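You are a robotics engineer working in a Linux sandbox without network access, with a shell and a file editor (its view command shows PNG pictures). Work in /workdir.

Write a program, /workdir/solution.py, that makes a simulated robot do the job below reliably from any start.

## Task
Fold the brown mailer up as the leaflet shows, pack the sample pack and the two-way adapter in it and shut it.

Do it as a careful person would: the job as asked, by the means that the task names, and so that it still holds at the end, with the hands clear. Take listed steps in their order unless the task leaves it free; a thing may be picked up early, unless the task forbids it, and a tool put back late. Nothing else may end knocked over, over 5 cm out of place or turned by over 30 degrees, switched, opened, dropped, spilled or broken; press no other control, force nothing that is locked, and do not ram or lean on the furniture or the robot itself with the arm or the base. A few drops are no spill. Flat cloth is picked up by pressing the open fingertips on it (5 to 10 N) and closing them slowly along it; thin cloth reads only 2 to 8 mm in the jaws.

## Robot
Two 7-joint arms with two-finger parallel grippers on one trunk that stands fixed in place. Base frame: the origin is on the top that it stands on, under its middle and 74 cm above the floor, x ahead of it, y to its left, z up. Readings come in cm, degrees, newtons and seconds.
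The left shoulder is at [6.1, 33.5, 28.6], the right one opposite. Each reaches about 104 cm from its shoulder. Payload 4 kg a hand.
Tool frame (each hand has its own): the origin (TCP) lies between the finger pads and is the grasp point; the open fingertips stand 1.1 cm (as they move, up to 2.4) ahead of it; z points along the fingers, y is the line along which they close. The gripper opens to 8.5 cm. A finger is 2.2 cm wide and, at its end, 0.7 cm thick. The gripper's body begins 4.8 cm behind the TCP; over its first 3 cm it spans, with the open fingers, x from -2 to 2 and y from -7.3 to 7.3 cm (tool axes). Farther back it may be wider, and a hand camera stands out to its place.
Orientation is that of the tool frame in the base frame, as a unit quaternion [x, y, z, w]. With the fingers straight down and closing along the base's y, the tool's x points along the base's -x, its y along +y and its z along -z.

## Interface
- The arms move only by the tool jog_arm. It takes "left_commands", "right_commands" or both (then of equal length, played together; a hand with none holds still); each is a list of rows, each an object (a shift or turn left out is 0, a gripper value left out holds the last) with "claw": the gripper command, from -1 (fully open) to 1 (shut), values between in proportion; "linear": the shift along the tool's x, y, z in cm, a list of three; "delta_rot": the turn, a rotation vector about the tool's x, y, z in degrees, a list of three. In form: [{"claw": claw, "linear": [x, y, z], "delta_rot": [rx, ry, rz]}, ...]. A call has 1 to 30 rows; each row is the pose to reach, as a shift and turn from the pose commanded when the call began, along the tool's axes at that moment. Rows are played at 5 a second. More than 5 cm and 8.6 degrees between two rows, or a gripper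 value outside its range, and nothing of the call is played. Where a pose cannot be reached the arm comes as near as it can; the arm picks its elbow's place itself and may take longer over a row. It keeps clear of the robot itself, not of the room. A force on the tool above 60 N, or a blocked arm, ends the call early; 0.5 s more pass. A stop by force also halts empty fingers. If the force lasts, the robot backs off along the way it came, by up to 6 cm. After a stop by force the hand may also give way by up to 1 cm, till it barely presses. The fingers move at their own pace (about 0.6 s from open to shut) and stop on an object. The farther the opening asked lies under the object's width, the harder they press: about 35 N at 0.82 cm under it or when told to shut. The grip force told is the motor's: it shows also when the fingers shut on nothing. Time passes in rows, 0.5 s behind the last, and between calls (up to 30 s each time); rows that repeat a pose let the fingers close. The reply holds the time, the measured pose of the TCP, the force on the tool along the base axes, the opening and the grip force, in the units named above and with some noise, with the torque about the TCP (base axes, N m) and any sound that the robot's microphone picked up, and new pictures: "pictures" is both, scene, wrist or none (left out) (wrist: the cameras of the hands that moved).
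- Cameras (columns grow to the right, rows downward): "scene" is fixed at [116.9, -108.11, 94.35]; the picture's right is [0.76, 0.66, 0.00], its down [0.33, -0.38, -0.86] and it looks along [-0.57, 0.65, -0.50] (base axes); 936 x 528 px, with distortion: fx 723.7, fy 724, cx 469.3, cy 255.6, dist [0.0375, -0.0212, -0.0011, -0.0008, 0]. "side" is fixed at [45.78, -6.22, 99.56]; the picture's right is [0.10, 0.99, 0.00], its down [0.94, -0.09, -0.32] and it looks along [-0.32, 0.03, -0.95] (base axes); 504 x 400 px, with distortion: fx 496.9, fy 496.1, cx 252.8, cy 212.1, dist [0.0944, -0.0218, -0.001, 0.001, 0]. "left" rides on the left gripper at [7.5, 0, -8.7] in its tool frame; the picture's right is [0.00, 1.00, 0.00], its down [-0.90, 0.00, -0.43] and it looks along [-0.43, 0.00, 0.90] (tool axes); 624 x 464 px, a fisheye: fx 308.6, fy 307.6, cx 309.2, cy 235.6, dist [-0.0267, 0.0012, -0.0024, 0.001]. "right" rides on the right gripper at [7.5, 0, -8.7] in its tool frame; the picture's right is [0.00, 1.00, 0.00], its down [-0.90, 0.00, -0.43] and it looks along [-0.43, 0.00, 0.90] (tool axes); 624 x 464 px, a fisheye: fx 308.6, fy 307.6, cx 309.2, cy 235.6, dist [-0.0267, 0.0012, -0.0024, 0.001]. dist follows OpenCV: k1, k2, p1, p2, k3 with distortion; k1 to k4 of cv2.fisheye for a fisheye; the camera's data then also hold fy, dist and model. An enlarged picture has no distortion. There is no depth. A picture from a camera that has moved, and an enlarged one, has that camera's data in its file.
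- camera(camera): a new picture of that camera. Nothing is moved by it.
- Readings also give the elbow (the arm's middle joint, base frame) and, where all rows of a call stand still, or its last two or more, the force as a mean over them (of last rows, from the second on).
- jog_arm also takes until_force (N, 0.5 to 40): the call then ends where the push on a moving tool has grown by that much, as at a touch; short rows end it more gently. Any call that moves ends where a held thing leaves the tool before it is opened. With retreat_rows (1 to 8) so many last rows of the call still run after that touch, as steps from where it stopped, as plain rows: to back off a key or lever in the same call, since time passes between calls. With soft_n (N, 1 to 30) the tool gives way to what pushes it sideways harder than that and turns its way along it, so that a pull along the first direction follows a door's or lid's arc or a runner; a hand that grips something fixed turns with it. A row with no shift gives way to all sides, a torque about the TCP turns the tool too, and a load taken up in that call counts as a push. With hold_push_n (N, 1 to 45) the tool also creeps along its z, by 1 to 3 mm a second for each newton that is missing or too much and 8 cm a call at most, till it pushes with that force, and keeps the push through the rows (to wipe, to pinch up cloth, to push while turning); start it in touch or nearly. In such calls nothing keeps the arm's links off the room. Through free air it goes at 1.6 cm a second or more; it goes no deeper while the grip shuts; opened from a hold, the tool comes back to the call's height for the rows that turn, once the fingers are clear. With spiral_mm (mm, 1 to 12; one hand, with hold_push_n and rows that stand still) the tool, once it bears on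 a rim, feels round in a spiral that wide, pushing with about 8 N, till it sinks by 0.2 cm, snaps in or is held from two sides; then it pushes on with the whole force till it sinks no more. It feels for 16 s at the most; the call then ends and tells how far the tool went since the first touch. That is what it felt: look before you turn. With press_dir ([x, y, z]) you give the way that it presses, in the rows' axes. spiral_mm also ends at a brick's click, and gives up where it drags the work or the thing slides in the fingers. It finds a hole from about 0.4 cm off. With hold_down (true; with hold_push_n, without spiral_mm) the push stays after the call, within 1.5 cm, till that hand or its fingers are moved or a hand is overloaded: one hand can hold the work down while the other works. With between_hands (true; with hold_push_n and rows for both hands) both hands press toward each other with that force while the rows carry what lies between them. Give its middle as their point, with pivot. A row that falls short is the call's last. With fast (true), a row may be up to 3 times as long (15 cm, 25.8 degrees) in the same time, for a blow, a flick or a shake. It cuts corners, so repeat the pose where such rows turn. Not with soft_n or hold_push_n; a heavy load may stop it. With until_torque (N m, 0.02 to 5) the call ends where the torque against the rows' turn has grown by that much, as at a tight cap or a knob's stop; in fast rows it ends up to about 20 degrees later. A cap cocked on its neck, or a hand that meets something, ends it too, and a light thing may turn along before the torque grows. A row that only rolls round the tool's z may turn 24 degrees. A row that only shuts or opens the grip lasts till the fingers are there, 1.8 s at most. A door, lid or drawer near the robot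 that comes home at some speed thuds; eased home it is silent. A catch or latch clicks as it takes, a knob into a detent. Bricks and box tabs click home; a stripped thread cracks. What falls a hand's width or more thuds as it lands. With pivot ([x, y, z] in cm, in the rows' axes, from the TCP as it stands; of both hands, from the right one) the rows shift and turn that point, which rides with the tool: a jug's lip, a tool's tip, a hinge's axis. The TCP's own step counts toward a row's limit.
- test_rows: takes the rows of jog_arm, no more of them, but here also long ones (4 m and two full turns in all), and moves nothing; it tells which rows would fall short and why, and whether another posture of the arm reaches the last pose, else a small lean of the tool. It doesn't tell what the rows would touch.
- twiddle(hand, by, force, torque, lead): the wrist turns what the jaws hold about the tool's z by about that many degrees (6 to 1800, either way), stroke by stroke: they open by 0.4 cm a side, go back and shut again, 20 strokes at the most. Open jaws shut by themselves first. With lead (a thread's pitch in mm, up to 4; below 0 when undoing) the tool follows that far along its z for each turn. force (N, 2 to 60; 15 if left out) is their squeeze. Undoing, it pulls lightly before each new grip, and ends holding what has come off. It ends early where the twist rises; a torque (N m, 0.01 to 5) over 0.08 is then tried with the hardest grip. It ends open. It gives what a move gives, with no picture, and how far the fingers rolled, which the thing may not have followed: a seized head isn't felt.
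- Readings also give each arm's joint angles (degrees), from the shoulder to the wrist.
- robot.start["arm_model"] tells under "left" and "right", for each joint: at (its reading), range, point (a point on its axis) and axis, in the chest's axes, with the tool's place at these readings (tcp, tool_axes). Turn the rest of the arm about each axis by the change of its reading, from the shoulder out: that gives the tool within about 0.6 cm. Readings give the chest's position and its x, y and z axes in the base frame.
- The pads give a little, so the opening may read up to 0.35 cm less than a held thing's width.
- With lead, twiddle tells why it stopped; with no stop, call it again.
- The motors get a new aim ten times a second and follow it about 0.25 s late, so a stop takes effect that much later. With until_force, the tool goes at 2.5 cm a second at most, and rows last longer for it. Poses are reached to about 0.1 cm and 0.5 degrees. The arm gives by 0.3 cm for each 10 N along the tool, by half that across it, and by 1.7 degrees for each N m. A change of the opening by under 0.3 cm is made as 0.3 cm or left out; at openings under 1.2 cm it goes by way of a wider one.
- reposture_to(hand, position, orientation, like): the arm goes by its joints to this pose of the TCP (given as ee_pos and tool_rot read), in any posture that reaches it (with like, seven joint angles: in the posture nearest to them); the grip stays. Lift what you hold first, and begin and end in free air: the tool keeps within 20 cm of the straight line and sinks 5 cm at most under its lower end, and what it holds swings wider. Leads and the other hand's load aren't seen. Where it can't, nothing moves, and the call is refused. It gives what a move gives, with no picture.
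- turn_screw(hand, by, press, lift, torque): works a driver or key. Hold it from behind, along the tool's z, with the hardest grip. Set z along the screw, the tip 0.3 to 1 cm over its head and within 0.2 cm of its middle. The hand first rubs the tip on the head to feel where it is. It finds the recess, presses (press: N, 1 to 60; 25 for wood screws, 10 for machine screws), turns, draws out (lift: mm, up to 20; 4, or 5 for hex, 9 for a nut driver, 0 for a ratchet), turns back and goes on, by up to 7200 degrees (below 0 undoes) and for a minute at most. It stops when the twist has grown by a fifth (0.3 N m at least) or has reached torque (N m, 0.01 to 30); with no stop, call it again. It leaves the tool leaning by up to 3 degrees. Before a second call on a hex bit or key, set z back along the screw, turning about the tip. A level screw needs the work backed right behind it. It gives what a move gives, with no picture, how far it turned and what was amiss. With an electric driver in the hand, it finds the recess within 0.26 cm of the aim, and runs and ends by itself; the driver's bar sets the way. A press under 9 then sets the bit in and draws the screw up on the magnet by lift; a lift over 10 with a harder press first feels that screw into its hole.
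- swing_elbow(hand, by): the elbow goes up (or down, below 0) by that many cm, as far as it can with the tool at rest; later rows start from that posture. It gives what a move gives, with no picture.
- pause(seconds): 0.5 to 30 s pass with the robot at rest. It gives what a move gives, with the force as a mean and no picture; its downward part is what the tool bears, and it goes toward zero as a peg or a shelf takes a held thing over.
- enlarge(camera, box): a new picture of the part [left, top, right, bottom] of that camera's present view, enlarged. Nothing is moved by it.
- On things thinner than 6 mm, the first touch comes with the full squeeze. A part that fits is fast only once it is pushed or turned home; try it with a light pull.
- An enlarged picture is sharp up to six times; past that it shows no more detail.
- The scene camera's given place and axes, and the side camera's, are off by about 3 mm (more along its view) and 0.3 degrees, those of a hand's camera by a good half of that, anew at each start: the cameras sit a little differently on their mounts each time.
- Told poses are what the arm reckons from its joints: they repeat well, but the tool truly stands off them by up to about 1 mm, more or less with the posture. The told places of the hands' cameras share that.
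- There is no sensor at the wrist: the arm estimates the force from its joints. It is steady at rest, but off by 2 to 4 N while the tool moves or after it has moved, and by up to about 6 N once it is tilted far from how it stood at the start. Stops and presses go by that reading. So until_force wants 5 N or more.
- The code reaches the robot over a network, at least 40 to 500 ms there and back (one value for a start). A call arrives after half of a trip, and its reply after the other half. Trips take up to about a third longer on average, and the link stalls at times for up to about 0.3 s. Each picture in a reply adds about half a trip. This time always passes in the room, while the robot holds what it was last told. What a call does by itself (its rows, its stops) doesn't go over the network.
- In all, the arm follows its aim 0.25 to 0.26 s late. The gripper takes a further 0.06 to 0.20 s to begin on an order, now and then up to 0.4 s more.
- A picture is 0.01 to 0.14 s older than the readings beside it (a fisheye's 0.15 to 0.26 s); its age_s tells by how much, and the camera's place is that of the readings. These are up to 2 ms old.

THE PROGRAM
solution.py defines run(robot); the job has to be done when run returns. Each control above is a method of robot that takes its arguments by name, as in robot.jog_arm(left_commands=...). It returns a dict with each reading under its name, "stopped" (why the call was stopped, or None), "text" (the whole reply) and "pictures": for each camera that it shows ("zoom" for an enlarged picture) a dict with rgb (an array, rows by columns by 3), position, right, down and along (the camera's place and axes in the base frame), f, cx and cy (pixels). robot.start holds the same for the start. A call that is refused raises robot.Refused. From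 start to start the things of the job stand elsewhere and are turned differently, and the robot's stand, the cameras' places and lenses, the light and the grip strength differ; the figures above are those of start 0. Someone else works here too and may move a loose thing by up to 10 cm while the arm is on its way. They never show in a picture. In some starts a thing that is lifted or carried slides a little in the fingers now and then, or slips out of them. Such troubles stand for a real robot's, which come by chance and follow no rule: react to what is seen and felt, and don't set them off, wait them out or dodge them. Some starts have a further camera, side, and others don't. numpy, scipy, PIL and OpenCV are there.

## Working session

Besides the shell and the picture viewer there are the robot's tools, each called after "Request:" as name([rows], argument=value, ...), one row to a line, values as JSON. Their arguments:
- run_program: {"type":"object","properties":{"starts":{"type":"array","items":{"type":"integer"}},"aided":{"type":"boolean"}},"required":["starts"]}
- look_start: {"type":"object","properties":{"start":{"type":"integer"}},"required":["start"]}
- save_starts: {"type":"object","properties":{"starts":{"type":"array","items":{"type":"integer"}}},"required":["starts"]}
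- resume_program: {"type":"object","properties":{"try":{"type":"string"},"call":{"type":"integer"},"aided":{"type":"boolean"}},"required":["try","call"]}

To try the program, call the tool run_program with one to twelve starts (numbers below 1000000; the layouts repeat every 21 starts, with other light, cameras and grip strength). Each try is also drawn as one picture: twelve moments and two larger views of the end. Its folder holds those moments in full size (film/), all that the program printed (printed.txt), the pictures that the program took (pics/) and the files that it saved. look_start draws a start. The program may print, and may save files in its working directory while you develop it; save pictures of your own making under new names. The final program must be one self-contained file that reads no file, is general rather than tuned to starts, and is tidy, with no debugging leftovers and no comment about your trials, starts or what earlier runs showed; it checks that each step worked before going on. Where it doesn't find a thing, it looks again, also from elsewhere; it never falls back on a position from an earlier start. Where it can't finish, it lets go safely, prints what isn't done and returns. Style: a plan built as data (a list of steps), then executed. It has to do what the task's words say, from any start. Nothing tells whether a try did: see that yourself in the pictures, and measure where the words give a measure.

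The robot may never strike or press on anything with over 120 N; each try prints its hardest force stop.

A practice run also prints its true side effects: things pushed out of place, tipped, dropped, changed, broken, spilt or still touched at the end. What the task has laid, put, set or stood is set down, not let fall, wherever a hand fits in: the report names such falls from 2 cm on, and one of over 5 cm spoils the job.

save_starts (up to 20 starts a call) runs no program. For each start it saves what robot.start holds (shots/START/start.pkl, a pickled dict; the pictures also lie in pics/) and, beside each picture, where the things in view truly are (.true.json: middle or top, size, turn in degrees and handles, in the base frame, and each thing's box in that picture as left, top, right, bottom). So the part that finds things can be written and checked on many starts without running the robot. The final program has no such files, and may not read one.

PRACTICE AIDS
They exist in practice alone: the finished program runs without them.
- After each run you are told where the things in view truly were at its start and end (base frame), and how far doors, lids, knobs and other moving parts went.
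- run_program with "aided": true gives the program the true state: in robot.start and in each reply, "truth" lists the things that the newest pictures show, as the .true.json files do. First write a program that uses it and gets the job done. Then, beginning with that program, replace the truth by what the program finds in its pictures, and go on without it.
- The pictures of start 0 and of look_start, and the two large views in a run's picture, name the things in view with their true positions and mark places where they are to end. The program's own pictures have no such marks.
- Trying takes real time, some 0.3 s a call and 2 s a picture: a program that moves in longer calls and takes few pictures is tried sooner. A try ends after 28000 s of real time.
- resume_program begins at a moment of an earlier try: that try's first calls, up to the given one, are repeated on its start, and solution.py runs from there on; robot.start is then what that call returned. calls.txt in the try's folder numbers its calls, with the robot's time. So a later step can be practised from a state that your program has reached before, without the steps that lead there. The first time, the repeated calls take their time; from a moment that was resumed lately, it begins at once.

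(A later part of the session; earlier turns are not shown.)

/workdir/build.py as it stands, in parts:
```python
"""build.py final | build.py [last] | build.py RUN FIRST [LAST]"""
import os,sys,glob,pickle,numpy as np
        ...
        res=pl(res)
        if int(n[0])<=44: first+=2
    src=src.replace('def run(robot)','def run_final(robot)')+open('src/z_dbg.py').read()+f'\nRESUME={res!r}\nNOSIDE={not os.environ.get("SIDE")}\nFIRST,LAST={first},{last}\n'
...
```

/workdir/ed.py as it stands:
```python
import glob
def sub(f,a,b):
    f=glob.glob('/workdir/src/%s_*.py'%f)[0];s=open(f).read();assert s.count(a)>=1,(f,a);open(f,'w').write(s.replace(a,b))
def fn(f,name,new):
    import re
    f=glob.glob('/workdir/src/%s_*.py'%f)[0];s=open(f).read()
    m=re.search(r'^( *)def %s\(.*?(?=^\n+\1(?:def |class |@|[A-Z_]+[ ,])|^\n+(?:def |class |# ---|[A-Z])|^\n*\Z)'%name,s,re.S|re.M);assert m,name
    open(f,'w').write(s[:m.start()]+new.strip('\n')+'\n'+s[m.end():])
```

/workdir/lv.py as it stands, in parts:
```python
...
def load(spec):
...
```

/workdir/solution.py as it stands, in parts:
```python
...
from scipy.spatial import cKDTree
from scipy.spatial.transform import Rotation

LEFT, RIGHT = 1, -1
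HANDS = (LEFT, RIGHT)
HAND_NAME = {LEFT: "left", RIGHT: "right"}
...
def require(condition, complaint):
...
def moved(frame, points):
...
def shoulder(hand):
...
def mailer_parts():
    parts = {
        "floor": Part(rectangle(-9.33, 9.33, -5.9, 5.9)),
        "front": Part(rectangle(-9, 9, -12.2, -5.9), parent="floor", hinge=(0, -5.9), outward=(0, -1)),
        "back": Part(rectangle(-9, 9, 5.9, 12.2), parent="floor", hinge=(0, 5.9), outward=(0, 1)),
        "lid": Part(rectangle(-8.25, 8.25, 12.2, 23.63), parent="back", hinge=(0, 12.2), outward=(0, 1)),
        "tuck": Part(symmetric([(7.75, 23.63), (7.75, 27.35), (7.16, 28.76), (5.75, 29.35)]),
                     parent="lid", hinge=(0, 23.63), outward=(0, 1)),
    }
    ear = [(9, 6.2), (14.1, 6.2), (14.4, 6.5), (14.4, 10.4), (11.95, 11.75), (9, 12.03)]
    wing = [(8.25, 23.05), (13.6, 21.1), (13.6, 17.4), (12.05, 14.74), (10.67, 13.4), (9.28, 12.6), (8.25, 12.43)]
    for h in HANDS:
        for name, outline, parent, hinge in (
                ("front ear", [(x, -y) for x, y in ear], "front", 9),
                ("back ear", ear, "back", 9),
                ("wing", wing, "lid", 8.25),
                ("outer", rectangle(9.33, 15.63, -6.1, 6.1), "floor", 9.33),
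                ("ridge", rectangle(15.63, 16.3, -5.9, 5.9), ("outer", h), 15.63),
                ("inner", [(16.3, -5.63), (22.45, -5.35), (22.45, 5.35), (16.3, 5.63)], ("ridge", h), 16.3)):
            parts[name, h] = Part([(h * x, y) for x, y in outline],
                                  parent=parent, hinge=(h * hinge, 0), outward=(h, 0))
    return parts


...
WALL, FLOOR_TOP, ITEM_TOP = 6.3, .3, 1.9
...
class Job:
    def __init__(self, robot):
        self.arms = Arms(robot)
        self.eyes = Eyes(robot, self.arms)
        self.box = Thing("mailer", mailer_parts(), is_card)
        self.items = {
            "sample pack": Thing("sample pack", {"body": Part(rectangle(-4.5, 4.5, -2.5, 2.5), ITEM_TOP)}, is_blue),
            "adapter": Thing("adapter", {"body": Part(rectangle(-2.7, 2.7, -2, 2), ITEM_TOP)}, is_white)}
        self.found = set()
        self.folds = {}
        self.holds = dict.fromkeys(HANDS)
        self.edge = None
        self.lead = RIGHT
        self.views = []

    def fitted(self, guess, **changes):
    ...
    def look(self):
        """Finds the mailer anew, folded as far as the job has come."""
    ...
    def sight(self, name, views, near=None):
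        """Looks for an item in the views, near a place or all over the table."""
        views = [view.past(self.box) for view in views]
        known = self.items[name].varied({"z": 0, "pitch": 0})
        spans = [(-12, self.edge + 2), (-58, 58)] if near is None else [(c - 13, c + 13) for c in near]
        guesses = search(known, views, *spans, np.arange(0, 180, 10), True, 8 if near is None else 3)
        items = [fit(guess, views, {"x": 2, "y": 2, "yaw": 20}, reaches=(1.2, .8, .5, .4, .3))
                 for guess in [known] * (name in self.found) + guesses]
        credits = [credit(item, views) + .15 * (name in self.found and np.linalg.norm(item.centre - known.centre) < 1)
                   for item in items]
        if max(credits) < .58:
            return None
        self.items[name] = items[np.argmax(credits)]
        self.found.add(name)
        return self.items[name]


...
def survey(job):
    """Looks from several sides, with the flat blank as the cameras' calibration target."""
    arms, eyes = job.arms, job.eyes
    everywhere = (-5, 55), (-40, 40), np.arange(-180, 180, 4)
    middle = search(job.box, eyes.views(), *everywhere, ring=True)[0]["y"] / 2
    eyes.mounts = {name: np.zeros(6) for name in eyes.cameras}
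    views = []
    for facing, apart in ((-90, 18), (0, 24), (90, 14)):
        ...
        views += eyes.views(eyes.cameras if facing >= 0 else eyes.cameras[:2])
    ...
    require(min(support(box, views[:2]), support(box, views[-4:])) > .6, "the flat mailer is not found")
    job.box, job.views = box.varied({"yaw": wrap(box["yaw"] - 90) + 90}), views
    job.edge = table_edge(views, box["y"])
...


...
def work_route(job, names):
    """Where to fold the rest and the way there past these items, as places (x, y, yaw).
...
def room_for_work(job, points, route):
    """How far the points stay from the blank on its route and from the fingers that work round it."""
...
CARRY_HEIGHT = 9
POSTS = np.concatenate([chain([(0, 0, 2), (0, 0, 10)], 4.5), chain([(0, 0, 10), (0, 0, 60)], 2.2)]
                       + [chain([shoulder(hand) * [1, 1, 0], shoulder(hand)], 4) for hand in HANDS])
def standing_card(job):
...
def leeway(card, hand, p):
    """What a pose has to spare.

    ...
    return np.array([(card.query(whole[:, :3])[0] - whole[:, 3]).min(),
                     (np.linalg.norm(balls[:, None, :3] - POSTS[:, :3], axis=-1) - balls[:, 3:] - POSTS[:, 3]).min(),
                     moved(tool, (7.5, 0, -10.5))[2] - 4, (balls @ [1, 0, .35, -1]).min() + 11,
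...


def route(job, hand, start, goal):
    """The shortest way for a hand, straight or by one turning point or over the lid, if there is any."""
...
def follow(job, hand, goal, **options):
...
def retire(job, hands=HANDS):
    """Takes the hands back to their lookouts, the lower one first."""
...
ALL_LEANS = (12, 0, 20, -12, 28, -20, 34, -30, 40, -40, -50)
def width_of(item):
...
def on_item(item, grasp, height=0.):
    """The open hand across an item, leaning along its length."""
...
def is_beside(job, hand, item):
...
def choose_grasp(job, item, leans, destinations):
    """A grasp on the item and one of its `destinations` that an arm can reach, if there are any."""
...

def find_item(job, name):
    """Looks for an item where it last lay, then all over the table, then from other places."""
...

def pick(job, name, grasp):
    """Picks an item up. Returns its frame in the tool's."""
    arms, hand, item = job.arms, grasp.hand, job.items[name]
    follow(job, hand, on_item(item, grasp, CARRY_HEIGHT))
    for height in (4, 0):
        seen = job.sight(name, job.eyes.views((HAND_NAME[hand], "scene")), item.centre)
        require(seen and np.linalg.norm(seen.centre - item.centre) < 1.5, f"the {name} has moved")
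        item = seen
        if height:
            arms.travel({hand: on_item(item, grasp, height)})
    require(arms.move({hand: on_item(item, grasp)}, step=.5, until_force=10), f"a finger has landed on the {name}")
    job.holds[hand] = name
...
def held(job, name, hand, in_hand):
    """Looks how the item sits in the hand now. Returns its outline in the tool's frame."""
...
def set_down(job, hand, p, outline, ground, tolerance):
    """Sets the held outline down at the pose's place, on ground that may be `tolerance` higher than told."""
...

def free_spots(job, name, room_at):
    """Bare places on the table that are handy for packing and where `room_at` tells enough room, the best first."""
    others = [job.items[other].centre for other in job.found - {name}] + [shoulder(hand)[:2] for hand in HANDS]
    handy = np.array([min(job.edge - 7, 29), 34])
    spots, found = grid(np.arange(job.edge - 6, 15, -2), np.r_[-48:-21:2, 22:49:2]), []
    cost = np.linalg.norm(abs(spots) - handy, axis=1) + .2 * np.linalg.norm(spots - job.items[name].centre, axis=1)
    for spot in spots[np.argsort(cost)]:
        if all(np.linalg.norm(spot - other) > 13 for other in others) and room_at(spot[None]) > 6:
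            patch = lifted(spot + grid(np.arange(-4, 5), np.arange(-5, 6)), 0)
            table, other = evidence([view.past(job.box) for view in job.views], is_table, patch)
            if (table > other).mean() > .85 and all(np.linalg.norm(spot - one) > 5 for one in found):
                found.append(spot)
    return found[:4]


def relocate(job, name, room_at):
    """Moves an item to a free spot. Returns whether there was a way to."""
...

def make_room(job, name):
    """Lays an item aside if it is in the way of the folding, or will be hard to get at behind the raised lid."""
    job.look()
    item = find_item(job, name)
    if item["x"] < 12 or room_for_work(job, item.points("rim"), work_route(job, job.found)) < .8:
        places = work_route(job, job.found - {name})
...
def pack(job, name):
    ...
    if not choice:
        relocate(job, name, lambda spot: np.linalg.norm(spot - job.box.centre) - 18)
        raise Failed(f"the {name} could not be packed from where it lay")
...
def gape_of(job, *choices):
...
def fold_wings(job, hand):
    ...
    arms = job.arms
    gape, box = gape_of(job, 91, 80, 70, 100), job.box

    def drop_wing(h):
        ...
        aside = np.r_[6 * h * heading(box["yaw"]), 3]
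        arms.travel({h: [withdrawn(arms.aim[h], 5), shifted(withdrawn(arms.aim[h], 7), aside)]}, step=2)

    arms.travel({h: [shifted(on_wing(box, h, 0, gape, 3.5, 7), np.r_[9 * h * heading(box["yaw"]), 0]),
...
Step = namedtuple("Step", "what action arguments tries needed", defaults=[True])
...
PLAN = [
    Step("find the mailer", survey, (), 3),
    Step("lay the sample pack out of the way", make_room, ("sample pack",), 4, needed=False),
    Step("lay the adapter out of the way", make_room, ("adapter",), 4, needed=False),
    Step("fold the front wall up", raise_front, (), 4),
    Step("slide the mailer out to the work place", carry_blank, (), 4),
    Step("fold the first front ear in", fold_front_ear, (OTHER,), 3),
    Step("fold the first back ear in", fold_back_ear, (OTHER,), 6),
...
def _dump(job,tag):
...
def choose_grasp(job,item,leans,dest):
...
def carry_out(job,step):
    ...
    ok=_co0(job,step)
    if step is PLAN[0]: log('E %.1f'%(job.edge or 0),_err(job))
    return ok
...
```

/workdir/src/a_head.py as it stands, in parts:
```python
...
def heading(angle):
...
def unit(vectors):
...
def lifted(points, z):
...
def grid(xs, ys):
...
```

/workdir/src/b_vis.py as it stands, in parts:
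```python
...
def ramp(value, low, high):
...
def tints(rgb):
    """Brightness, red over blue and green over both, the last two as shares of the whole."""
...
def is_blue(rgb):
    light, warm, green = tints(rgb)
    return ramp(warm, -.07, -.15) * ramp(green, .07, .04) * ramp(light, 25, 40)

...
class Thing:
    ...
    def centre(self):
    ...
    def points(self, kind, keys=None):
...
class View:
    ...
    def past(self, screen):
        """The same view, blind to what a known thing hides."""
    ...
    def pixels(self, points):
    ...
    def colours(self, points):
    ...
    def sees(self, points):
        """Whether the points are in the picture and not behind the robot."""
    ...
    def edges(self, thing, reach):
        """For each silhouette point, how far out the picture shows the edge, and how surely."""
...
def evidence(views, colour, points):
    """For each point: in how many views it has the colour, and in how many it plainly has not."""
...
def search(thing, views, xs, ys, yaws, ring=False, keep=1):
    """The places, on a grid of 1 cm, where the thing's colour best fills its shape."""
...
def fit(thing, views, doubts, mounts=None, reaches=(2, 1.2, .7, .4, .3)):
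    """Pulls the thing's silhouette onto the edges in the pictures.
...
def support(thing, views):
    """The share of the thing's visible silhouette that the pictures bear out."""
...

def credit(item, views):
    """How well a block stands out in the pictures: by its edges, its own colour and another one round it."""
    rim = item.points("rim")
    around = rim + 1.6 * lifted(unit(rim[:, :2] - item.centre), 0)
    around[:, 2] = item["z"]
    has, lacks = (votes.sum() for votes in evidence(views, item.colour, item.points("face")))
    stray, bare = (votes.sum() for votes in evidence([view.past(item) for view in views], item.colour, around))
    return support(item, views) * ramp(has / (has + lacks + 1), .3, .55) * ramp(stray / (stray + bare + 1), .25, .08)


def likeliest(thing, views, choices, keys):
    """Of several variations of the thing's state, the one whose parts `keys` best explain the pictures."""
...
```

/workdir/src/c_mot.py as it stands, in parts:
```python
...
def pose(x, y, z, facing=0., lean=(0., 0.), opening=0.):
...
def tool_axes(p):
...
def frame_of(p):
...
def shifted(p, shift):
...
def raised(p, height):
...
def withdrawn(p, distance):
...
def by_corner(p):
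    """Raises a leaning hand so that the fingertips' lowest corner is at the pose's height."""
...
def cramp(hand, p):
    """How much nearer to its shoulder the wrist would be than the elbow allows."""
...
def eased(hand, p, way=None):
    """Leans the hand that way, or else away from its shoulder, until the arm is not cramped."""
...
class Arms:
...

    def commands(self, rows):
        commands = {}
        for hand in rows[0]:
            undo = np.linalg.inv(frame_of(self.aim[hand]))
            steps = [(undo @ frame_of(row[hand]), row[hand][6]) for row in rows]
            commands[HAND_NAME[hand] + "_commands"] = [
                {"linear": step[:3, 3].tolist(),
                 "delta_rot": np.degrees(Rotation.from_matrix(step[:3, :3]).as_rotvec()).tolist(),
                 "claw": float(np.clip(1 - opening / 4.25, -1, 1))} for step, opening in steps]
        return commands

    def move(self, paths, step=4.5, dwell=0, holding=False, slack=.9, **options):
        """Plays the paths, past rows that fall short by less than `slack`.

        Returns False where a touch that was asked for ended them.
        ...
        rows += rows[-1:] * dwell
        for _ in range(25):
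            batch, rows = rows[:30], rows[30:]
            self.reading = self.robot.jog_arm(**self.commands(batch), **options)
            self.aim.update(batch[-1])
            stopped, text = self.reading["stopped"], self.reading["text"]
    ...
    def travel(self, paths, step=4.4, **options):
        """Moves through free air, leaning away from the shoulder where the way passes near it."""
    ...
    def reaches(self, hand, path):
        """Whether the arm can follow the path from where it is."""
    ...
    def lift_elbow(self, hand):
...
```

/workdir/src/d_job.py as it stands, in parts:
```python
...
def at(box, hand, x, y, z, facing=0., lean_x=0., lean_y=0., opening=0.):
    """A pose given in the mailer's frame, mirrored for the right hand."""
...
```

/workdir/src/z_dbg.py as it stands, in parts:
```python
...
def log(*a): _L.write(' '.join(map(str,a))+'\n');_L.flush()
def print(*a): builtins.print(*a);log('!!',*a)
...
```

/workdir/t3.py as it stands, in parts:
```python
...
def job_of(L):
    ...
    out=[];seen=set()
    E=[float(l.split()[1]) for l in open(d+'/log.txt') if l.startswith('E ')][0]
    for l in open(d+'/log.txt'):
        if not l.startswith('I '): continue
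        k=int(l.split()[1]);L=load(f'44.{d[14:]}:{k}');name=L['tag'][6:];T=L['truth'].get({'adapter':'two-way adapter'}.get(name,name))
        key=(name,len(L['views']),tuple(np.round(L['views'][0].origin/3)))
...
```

```bash
cd /workdir && cat lv.py | head -14; cat > t5.py <<'E'
from t3 import *
def parts(item,views):
    rim=item.points("rim");around=rim+1.6*lifted(unit(rim[:,:2]-item.centre),0);around[:,2]=0
    has,lacks=(v.sum() for v in evidence(views,item.colour,item.points("face")))
    stray,bare=(v.sum() for v in evidence([v.past(item) for v in views],item.colour,around))
    return 'sup%.2f own%.2f(%d) stray%.2f edges%s'%(support(item,views),has/(has+lacks+1),has+lacks,stray/(stray+bare+1),[len(v.edges(item,.4)[0]) for v in views])
for k in sys.argv[1:]:
    L=load(k);name=L['tag'][6:];T=L['truth'][{'adapter':'two-way adapter'}.get(name,name)];j=job_of(L);vs=[v.past(j.box) for v in L['views']]
    its=[fit(j.items[name].at(*(T['centre'][:2]+s*heading(T['yaw'])),T['yaw']),vs,{"x":2,"y":2,"yaw":20},reaches=(1.2,.8,.5,.4,.3)) for s in(-.9,.9)]
    it=max(its,key=lambda i:credit(i,vs));print(k,name[0],it.centre.round(1),parts(it,vs))
E
python3 t5.py 45.4:4 45.4:5 45.4:10 45.4:11 45.18:9 45.18:10 45.18:11 45.18:12 45.18:13 45.18:14 45.15:6; python3 - <<'E'
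from t3 import *
for k in ('45.15:5','45.18:3'):
    L=load(k)
    for spot in ((22,34),(22,-34)):
        patch=lifted(spot+grid(np.arange(-4,5),np.arange(-5,6)),0);t,o=evidence(L['views'],is_table,patch);print(k,spot,t.mean().round(2),o.mean().round(2),(t>o).mean().round(2))
E
```

```text
"""lv.py RUN.START:LOOK[:item] ... -> pics/a.png crops round the item (or whole views)"""
import sys,glob,pickle,cv2,numpy as np
exec(''.join(open(f).read() for f in sorted(glob.glob('/workdir/src/[a-y]_*.py'))))
def load(spec):
    r,k=spec.split(':')[:2];n=r.split('.');d=glob.glob('/workdir/runs/%03d_start%s'%(int(n[0]),n[1]))[0]
    L=pickle.load(open(d+'/look%03d.pkl'%int(k),'rb'))
    L['views']=[View(nm,{**p,'rgb':cv2.imdecode(p['rgb'],1)},L['mounts'][nm],b) for nm,p,b in L['views']]
    box=Thing("mailer",mailer_parts(),is_card);box.state={**box.state,**L['box']};L['box']=box
    return L
if __name__=='__main__':
    rows=[]
    for s in sys.argv[1:]:
        L=load(s);nm={'s':'sample pack','t':'two-way adapter','b':'brown mailer'}[s.split(':')[2]];row=[]
        c=np.array(L['truth'][nm]['centre'],float)
45.4:4 s [  4. -17.] sup0.57 own0.91(64) stray0.07 edges[0, 42, 42]
45.4:5 s [  4.1 -17. ] sup0.70 own0.90(43) stray0.12 edges[42, 18, 12]
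45.4:10 s [ 22.8 -30. ] sup0.55 own0.89(61) stray0.19 edges[0, 35, 30]
45.4:11 s [ 22.8 -30. ] sup0.55 own0.89(61) stray0.19 edges[0, 35, 30]
45.18:9 a [-1.5 47.7] sup0.45 own0.86(6) stray0.00 edges[14, 0, 0]
45.18:10 a [-1.3 47.8] sup0.53 own0.89(8) stray0.00 edges[9, 0, 0]
45.18:11 a [-1.2 47.7] sup0.00 own0.00(0) stray0.00 edges[0, 0, 0]
45.18:12 a [-0.9 47.7] sup0.50 own0.75(3) stray0.06 edges[10, 0, 0]
45.18:13 a [-1.2 47.7] sup0.00 own0.00(0) stray0.00 edges[0, 0, 0]
45.18:14 a [-1.3 47.4] sup0.65 own0.88(7) stray0.09 edges[15, 0, 0]
45.15:6 a [ 0.1 23.1] sup0.56 own0.95(21) stray0.02 edges[15, 0, 25]
45.15:5 (22, 34) 0.05 0.0 0.05
45.15:5 (22, -34) 1.49 0.51 0.74
45.18:3 (22, 34) 1.94 0.06 0.97
45.18:3 (22, -34) 0.03 0.0 0.03
```

```bash
cd /workdir && cat > t6.py <<'E'
from t3 import *
from multiprocessing import Pool
def feats(item,views):
    rim=item.points("rim");around=rim+1.6*lifted(unit(rim[:,:2]-item.centre),0);around[:,2]=0;F=[]
    for v in views:
        off,sure=v.edges(item,.4)[3:]
        has,lacks=(x.sum() for x in evidence([v],item.colour,item.points("face")))
        st,ba=(x.sum() for x in evidence([v.past(item)],item.colour,around))
        F.append((((sure>.4)&(abs(off)<.3)).sum(),len(sure),has,lacks,st,ba))
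    return np.array(F)
def one(d):
    out=[];seen=set();E=[float(l.split()[1]) for l in open(d+'/log.txt') if l.startswith('E ')][0]
    for l in open(d+'/log.txt'):
        if not l.startswith('I '): continue
        key0=f'{int(d[5:8])}.{d[14:]}:{l.split()[1]}';L=load(key0);name=L['tag'][6:]
        key=(name,len(L['views']),tuple(np.round(L['views'][0].origin/3)))
        if key in seen or len(L['views'])<3: continue
        seen.add(key);T=L['truth'].get({'adapter':'two-way adapter'}.get(name,name))
        if not T or T['centre'][2]>1.5: continue
        j=job_of(L);vs=[v.past(j.box) for v in L['views']]
        for g in search(j.items[name],vs,(-12,E+2),(-58,58),np.arange(0,180,10),True,8):
            it=fit(g,vs,{"x":2,"y":2,"yaw":20},reaches=(1.2,.8,.5,.4,.3))
            out.append((key0,name[0],np.linalg.norm(it.centre-T['centre'][:2]),it.centre.round(),feats(it,vs)))
    return out
if __name__=='__main__':
    R=sum(Pool(2).map(one,sorted(glob.glob('runs/04[45]*'))),[]);pickle.dump(R,open('cands.pkl','wb'));print(len(R))
E
time OMP_NUM_THREADS=1 python3 t6.py; python3 lv.py 45.4:10:s 45.4:4:s
```

```text
600
real	0m31.886s
user	0m56.933s
sys	0m2.036s
```

View /workdir/pics/a.png

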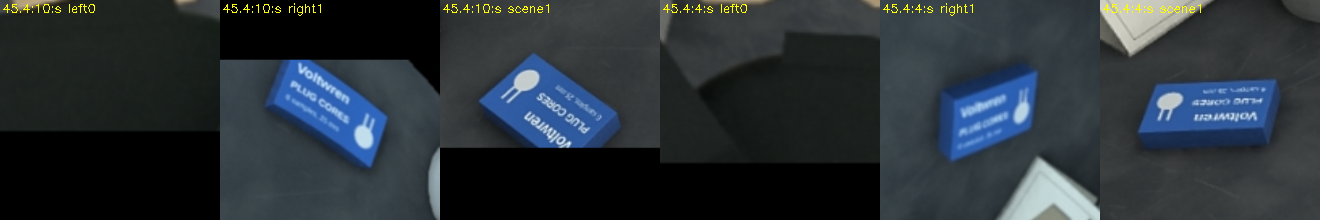

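```bash
cd /workdir && python3 - <<'E'
from t3 import *
P=[];Tb=[]
for d in sorted(glob.glob('runs/04[45]*')):
    ks=[l.split()[1] for l in open(d+'/log.txt') if l.startswith('I ') and 'sample' in l][:2]
    for k in ks:
        L=load(f'{int(d[5:8])}.{d[14:]}:{k}');T=L['truth'].get('sample pack')
        if not T: continue
        it=job_of(L).items['sample pack'].at(*T['centre'][:2],T['yaw']);f=it.points('face');rim=it.points('rim');ar=rim+2.5*lifted(unit(rim[:,:2]-it.centre),0);ar[:,2]=0
        for v in L['views']:
            v=v.past(L['box']);s=v.sees(f)
            if s.sum()>20: P.append(np.median(tints(v.colours(f[s]))[1]))
            s=v.past(it).sees(ar)
            if s.sum()>20: Tb.append(np.median(tints(v.colours(ar[s]))[1]))
print(np.percentile(P,[0,5,50,95,100]).round(2),np.percentile(Tb,[0,5,50,95,100]).round(2))
R=pickle.load(open('cands.pkl','rb'))
def cr(F):
    g,n,h,l,s,b=F.sum(0);return g/(n+8),h/(h+l+1),s/(s+b+1),n
for nm in 'sa':
    rows=[(k,d,c,cr(F),F) for k,n,d,c,F in R if n==nm]
    sc=lambda r:r[3][0]*ramp(r[3][1],.3,.55)*ramp(r[3][2],.25,.08)
    t=sorted([r for r in rows if r[1]<1.6],key=sc);f=sorted([r for r in rows if r[1]>4],key=sc)[::-1]
    print(nm,'true',len(t));[print('  ',r[0],r[2],np.round(r[3],2),'%.2f'%sc(r)) for r in t[:6]]
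    print(nm,'false');[print('  ',r[0],r[2],np.round(r[3],2),'%.2f'%sc(r),r[4][:,1]) for r in f[:6]]
E
```

```text
[-0.39 -0.37 -0.33 -0.26 -0.19] [-0.08 -0.06 -0.03  0.01  0.02]
s true 38
   45.4:6 [  4. -17.] [ 0.72  0.94  0.15 59.  ] 0.43
   45.4:5 [  4. -17.] [ 0.7   0.91  0.12 72.  ] 0.52
   45.4:4 [  4. -17.] [5.7e-01 9.3e-01 7.0e-02 8.4e+01] 0.57
   45.4:1 [  4. -17.] [7.30e-01 9.30e-01 1.20e-01 2.48e+02] 0.58
   45.13:1 [  1. -22.] [9.1e-01 9.1e-01 1.1e-01 2.2e+02] 0.75
   44.13:1 [  1. -22.] [9.20e-01 8.90e-01 1.00e-01 2.22e+02] 0.81
s false
   44.18:1 [ -3. -46.] [ 0.83  0.94  0.08 50.  ] 0.81 [ 0.  0.  0.  0. 25.  0.  0. 25.]
   45.18:1 [ -3. -46.] [ 0.83  0.94  0.09 50.  ] 0.78 [ 0.  0.  0.  0. 25.  0.  0. 25.]
   45.18:4 [ -5. -46.] [ 0.78  0.89  0.   28.  ] 0.78 [ 0.  0. 28.]
   44.19:1 [ -1. -50.] [ 0.71  0.93  0.09 26.  ] 0.67 [ 0.  0.  0.  0. 13.  0.  0. 13.]
   44.19:41 [  1. -50.] [ 0.64  0.89  0.   14.  ] 0.64 [ 0.  0. 14.]
   44.13:40 [ 35. -58.] [ 0.56  0.92  0.   26.  ] 0.56 [ 0.  0. 26.]
a true 33
   44.15:49 [ 1. 23.] [ 0.31  0.94  0.19 28.  ] 0.11
   45.18:14 [-1. 48.] [ 0.24  0.92  0.09 13.  ] 0.23
   44.18:2 [-1. 48.] [ 0.24  0.82  0.   13.  ] 0.24
   45.4:14 [28. 44.] [ 0.41  0.91  0.   38.  ] 0.41
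   45.18:12 [-0. 47.] [ 0.43  0.65  0.03 13.  ] 0.43
   45.18:10 [-1. 48.] [0.44 0.88 0.   8.  ] 0.44
a false
   44.15:49 [-10.   9.] [ 0.52  0.9   0.   13.  ] 0.52 [ 0.  0. 13.]
   44.1:45 [21. 58.] [ 0.5   0.83  0.   10.  ] 0.50 [ 0.  0. 10.]
   45.13:2 [40. 47.] [ 0.49  0.65  0.1  55.  ] 0.43 [18.  0. 37.  0.  0.  0.  0.  0.]
   45.13:9 [-10.  -4.] [ 0.43  0.7   0.08 13.  ] 0.43 [ 0.  0. 13.]
   45.18:9 [ 1. 16.] [ 0.42  0.87  0.   11.  ] 0.42 [ 0.  0. 11.]
   44.3:2 [40. 48.] [ 0.52  0.78  0.11 52.  ] 0.42 [15.  0. 37.  0.  0.  0.  0.  0.]
```

```bash
cd /workdir && python3 - <<'E'
from lv import *
rows=[]
for k,c in (('45.18:4',(-5,-46,1)),('44.19:41',(1,-50,1)),('44.13:40',(35,-58,1)),('45.13:9',(40,47,1)),('44.15:49',(1,23,1)),('45.4:14',(27,44,1))):
    L=load(k);v=L['views'][2];u,w=v.pixels(np.array([c],float));im=cv2.getRectSubPix(v.picture['rgb'],(110,110),(float(u[0]),float(w[0])));rows.append(cv2.resize(im,(200,200)))
cv2.imwrite('pics/a.png',np.hstack(rows)[...,::-1])
E
```

```text
(no output)
```

View /workdir/pics/a.png

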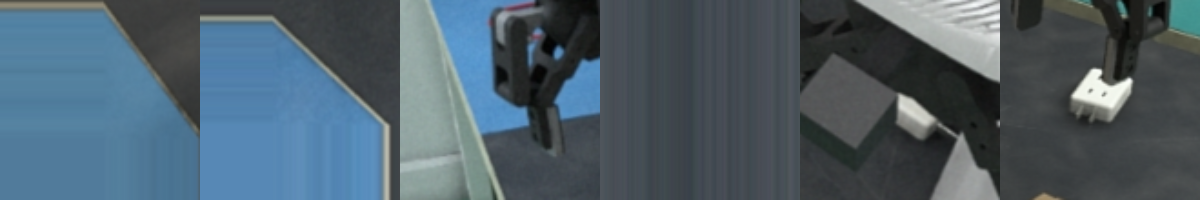

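```bash
cd /workdir && cat > /tmp/e5.py <<'E'
from ed import *
sub('b','ramp(warm, -.07, -.15)','ramp(warm, -.10, -.18)')
fn('b','credit','''
def credit(item, views):
    """How well a block stands out in the pictures: by its edges, its own colour and another one all round it."""
    rim = item.points("rim")
    around = rim + 1.6 * lifted(unit(rim[:, :2] - item.centre), 0)
    around[:, 2] = item["z"]
    has, lacks = evidence(views, item.colour, item.points("face"))
    stray, bare = evidence([view.past(item) for view in views], item.colour, around)
    return (support(item, views) ** .5 * ramp(has.sum() / (has + lacks + .05).sum(), .4, .75)
            * ramp(stray.sum() / (stray + bare + .02).sum(), .3, .1) * ramp((bare > .5).mean(), .25, .65))
''')
s=open('t6.py').read().replace('feats(it,vs)))','credit(it,vs)))');open('t6.py','w').write(s)
E
PYTHONPATH=. python3 /tmp/e5.py; OMP_NUM_THREADS=1 python3 t6.py; cat > t7.py <<'E'
import pickle
R=pickle.load(open('cands.pkl','rb'))
for nm in 'sa':
    rows=[(round(float(c),2),k,p.tolist(),d) for k,n,d,p,c in R if n==nm]
    print(nm,'true',[r[:2] for r in sorted(r for r in rows if r[3]<1.6)[:12]]);print(nm,'false',[r[:3] for r in sorted(r for r in rows if r[3]>4)[::-1][:6]])
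E
python3 t7.py
```

```text
600
s true [(0.86, '45.4:5'), (0.92, '44.15:41'), (0.92, '44.1:39'), (0.92, '45.1:4'), (0.92, '45.4:6'), (0.92, '45.4:7'), (0.93, '44.1:1'), (0.93, '45.13:4'), (0.93, '45.6:1'), (0.94, '44.14:39'), (0.94, '44.6:1'), (0.94, '45.1:1')]
s false [(0.59, '44.17:39', [36.0, -57.0]), (0.53, '44.13:1', [33.0, -56.0]), (0.51, '45.13:1', [34.0, -56.0]), (0.49, '44.17:1', [34.0, -55.0]), (0.44, '45.14:4', [34.0, -55.0]), (0.39, '44.13:40', [35.0, -58.0])]
a true [(0.0, '45.18:2'), (0.13, '44.18:2'), (0.17, '45.18:14'), (0.24, '44.15:49'), (0.3, '45.18:10'), (0.42, '45.18:9'), (0.48, '45.18:12'), (0.64, '45.4:14'), (0.69, '44.1:45'), (0.81, '44.13:55'), (0.83, '44.2:2'), (0.85, '44.15:2')]
a false [(0.68, '44.3:2', [40.0, 48.0]), (0.65, '45.14:6', [-13.0, -4.0]), (0.62, '45.13:2', [-12.0, 5.0]), (0.6, '44.19:2', [-10.0, 7.0]), (0.57, '44.14:2', [-14.0, -16.0]), (0.55, '45.18:9', [26.0, 55.0])]
```

```bash
cd /workdir && cat > /tmp/e6.py <<'E'
from ed import *
fn('c','commands','''
    def commands(self, rows):
        commands = {}
        for hand in rows[0]:
            undo, rotvec, listed = np.linalg.inv(frame_of(self.aim[hand])), np.zeros(3), []
            for row in rows:
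                step = undo @ frame_of(row[hand])
                short = np.degrees(Rotation.from_matrix(step[:3, :3]).as_rotvec())
                rotvec = min(short, short - 360 * unit(short), key=lambda way: np.linalg.norm(way - rotvec))
                listed.append({"linear": step[:3, 3].tolist(), "delta_rot": rotvec.tolist(),
                               "claw": float(np.clip(1 - row[hand][6] / 4.25, -1, 1))})
            commands[HAND_NAME[hand] + "_commands"] = listed
        return commands
''')
sub('c','''        for _ in range(25):
            batch, rows = rows[:30], rows[30:]
''','''        for _ in range(25):
            count = 30 if all(abs(row[h] - self.aim[h])[3:6].sum() < 170 for row in rows[:30] for h in row) else 19
            batch, rows = rows[:count], rows[count:]
''')
sub('d','+ .15 * (name in self.found','+ .2 * (name in self.found')
sub('d','max(credits) < .58','max(credits) < .72')
sub('d','(-12, self.edge + 2), (-58, 58)','(-8, self.edge + 1), (-56, 56)')
sub('d','''        self.views = []
''','''        self.views, self.overview = [], []
''')
sub('d','job.box, job.views = box.varied','job.box, job.overview = box.varied')
sub('z',"    if step is PLAN[0]: log(","    if step is PLAN[0]: job.views=job.overview;_dump(job,'survey')\n    if step is PLAN[0]: log(")
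fn('f','find_item','''
def look_for(job, name):
    """Looks for an item where it last lay, then all over the table, then from other places."""
    def search_views():
        views = job.eyes.views()
        return name in job.found and job.sight(name, views, job.items[name].centre) or job.sight(name, views)

    item = search_views()
    if not item:
        for x, y, facing in ((32, 32, 0), (job.box["x"] + 3, 13, 20), (21, 50, 90), (20, 13, -60), (36, 44, 90)):
            job.arms.travel({h: [raised(job.arms.aim[h], max(28 - job.arms.aim[h][2], 0)),
                                 pose(x, y * h, 28, facing * h, opening=8)] for h in HANDS})
            item = search_views()
            if item:
                break
        retire(job)
    return item
''')
fn('f','free_spots','''
def free_spots(job, name, room_at):
    """Bare places on the table that are handy for packing and where `room_at` tells enough room, the best first."""
    others = [job.items[other].centre for other in job.found - {name}] + [shoulder(hand)[:2] for hand in HANDS]
    handy, views = np.array([min(job.edge - 7, 29), 34]), job.overview + job.views
    spots, found = grid(np.arange(job.edge - 6, 15, -2), np.r_[-48:-21:2, 22:49:2]), []
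    cost = np.linalg.norm(abs(spots) - handy, axis=1) + .2 * np.linalg.norm(spots - job.items[name].centre, axis=1)
    for spot in spots[np.argsort(cost)]:
        if cdist([spot], others).min() > 13 and room_at(spot) > 6 and all(np.linalg.norm(spot - s) > 5 for s in found):
            patch = lifted(spot + grid(np.arange(-4, 5), np.arange(-5, 6)), 0)
            table, other = evidence(views, is_table, patch)
            if (other > 2 * (table + evidence(views, is_card, patch)[0])).mean() < .12:
                found.append(spot)
    return found[:4]
''')
fn('f','relocate','''
def carry_aside(job, name, room_at):
    """Takes an item to a free spot. Returns whether there was a way to."""
    item, spots = job.items[name], free_spots(job, name, room_at)

    def destinations(grasp):
        poses = [pose(*spot, CARRY_HEIGHT, facing, grasp.lean * heading(facing), width_of(item) - .9)
                 for spot in spots for facing in (0, grasp.facing)]
        return [p for p in poses if max(cramp(grasp.hand, raised(p, -z)) for z in (0, 4, 8)) < -1.5]

    choice = spots and choose_grasp(job, item, ALL_LEANS, destinations)
    if choice:
        grasp, goal = choice
        in_hand = pick(job, name, grasp)
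        follow(job, grasp.hand, goal, step=3, holding=True)
        set_down(job, grasp.hand, goal, held(job, name, grasp.hand, in_hand), 0, .9)
        retire(job)
    return bool(choice)


def drag_out(job, name, room_at):
    """Presses on an item that no arm can grasp and draws it away from the robot. Returns whether there was a way to."""
    arms, item, card = job.arms, job.items[name], standing_card(job)
    hand = LEFT if is_beside(job, LEFT, item) else RIGHT
    base = shoulder(hand)[None, :2]
    goals = [goal for goal in grid([17, 21, 25], hand * np.arange(17, 48, 2))
             if goal[0] < job.edge - 6 and cdist([goal], base) > 16 and np.linalg.norm(goal - item.centre) > 5]
    for goal in sorted(goals, key=lambda goal: np.linalg.norm(goal - item.centre)):
        line = np.linspace(item.centre, goal, 8)
        if min(map(room_at, line[4:])) < 4.5 or cdist(line[1:], base).min() < 8.5:
            continue
        for facing in hand * np.array([-30, -45, -15, 0, 30, 60]):
            path = [by_corner(eased(hand, pose(*xy, ITEM_TOP + .3, facing), heading(facing))) for xy in line]
            there = min(leeway(card, hand, p).min() for p in path) > 0 and route(job, hand, arms.aim[hand], path[0])
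            if there and arms.reaches(hand, there + path):
                arms.travel({hand: there[:-1]})
                look_closely(job, hand, name)
                arms.travel({hand: path[0]})
                arms.press(hand, 9)
                arms.press(hand, 9, [raised(p, arms.aim[hand][2] - path[0][2]) for p in path])
                job.items[name] = item.at(*goal, item["yaw"])
                arms.travel({hand: raised(arms.aim[hand], 5)})
                retire(job)
                return True
    return False


def move_aside(job, name, room_at):
    """Moves an item to where `room_at` tells enough room, by way of a place where it can be grasped if need be."""
    card = job.box.points("face")[:, :2]

    def room(spot):
        return min(room_at(spot[None]), cdist([spot], card).min())

    if not carry_aside(job, name, room):
        require(drag_out(job, name, room), f"the {name} is out of reach")
        require(look_for(job, name), f"the {name} is not in sight")
        carry_aside(job, name, room)
''')
fn('f','make_room','''
def make_room(job, name, rearmost):
    """Lays an item aside if it is in the way of the folding, or behind `rearmost`, where the lid would shield it."""
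    def is_amiss():
        job.look()
        item = look_for(job, name)
        return item and (item["x"] < rearmost or room_for_work(job, item.points("rim"), work_route(job, job.found)) < .8)

    if is_amiss():
        places = work_route(job, job.found - {name})
        move_aside(job, name, lambda spot: room_for_work(job, spot, places))
        require(not is_amiss(), f"the {name} is still in the way")
''')
sub('f','''    item = find_item(job, name)
    if is_packed''','''    item = look_for(job, name)
    require(item, f"the {name} is not in sight")
    if is_packed''')
sub('f','relocate(job, name, lambda spot: np.linalg.norm(spot - job.box.centre) - 18)','move_aside(job, name, lambda spot: abs(spot[0, 1] - job.box["y"]) - 17)')
sub('f','''def pick(job, name, grasp):
    """Picks an item up. Returns its frame in the tool's."""
    arms, hand, item = job.arms, grasp.hand, job.items[name]
    follow(job, hand, on_item(item, grasp, CARRY_HEIGHT))
    for height in (4, 0):
        seen = job.sight(name, job.eyes.views((HAND_NAME[hand], "scene")), item.centre)
        require(seen and np.linalg.norm(seen.centre - item.centre) < 1.5, f"the {name} has moved")
        item = seen
        if height:
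            arms.travel({hand: on_item(item, grasp, height)})
''','''def look_closely(job, hand, name):
    """Checks with the hand's camera that the item lies where it was seen."""
    place = job.items[name].centre
    item = job.sight(name, job.eyes.views((HAND_NAME[hand], "scene")), place)
    require(item and np.linalg.norm(item.centre - place) < 1.5, f"the {name} has moved")
    return item


def pick(job, name, grasp):
    """Picks an item up. Returns its frame in the tool's."""
    arms, hand = job.arms, grasp.hand
    follow(job, hand, on_item(job.items[name], grasp, CARRY_HEIGHT))
    arms.travel({hand: on_item(look_closely(job, hand, name), grasp, 4)})
    item = look_closely(job, hand, name)
''')
fn('c','press','''
    def press(self, hand, force, path=None, rows=3):
        """Presses straight down, along the path if there is one, and keeps pressing until the hand is moved."""
        down = tool_axes(self.aim[hand]).T @ [0, 0, -1]
        self.move({hand: path or self.aim[hand]}, step=1.2, dwell=rows,
                  hold_push_n=force, hold_down=True, press_dir=down.tolist())
''')
sub('a','from scipy.spatial.transform','from scipy.spatial.distance import cdist\nfrom scipy.spatial.transform')
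sub('f','(np.linalg.norm(balls[:, None, :3] - POSTS[:, :3], axis=-1) - balls','(cdist(balls[:, :3], POSTS[:, :3]) - balls')
sub('h','''    Step("lay the sample pack out of the way", make_room, ("sample pack",), 4, needed=False),
    Step("lay the adapter out of the way", make_room, ("adapter",), 4, needed=False),
''','''    Step("lay the sample pack out of the way", make_room, ("sample pack", -20), 3, needed=False),
    Step("lay the adapter out of the way", make_room, ("adapter", -20), 3, needed=False),
''')
sub('h','''    Step("fold the first front ear in"''','''    Step("lay the sample pack within reach", make_room, ("sample pack", 12), 3, needed=False),
    Step("lay the adapter within reach", make_room, ("adapter", 12), 3, needed=False),
    Step("fold the first front ear in"''')
sub('g','''        arms.travel({h: [withdrawn(arms.aim[h], 5), shifted(withdrawn(arms.aim[h], 7), aside)]}, step=2)
''','''        away = withdrawn(arms.aim[h], 4.5)
        arms.travel({h: [away, shifted(away, aside), shifted(away, 1.5 * aside) * [1, 1, 1, 1, .6, .6, 1]]}, step=2)
''')
sub('g','''    gape, box = gape_of(job, 91, 80, 70, 100), job.box
''','''    for h in HANDS:
        arms.lift_elbow(h)
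    gape, box = gape_of(job, 91, 80, 70, 100), job.box
''')
s=open('build.py').read().replace("if int(n[0])<=44: first+=2","if int(n[0])<=44: first+=4");open('build.py','w').write(s)
E
PYTHONPATH=. python3 /tmp/e6.py; python3 build.py; python3 -m pyflakes solution.py 2>&1 | head; grep -n "def reaches" -A9 src/c_mot.py
```

```text
python3.13: No module named pyflakes
197:    def reaches(self, hand, path):
198-        """Whether the arm can follow the path from where it is."""
199-        rows = self.rows(self.uncramped({hand: path}, 6), 12)
200-        rows = rows[::-1 - len(rows) // 30][::-1]
201-        try:
202-            return "fall short" not in self.robot.test_rows(**self.commands(rows))["text"]
203-        except self.robot.Refused:
204-            return False
205-
206-    def press(self, hand, force, path=None, rows=3):
```

```bash
cd /workdir && SIDE=1 python3 build.py && cp -r src src_046
```

```text
(no output)
```

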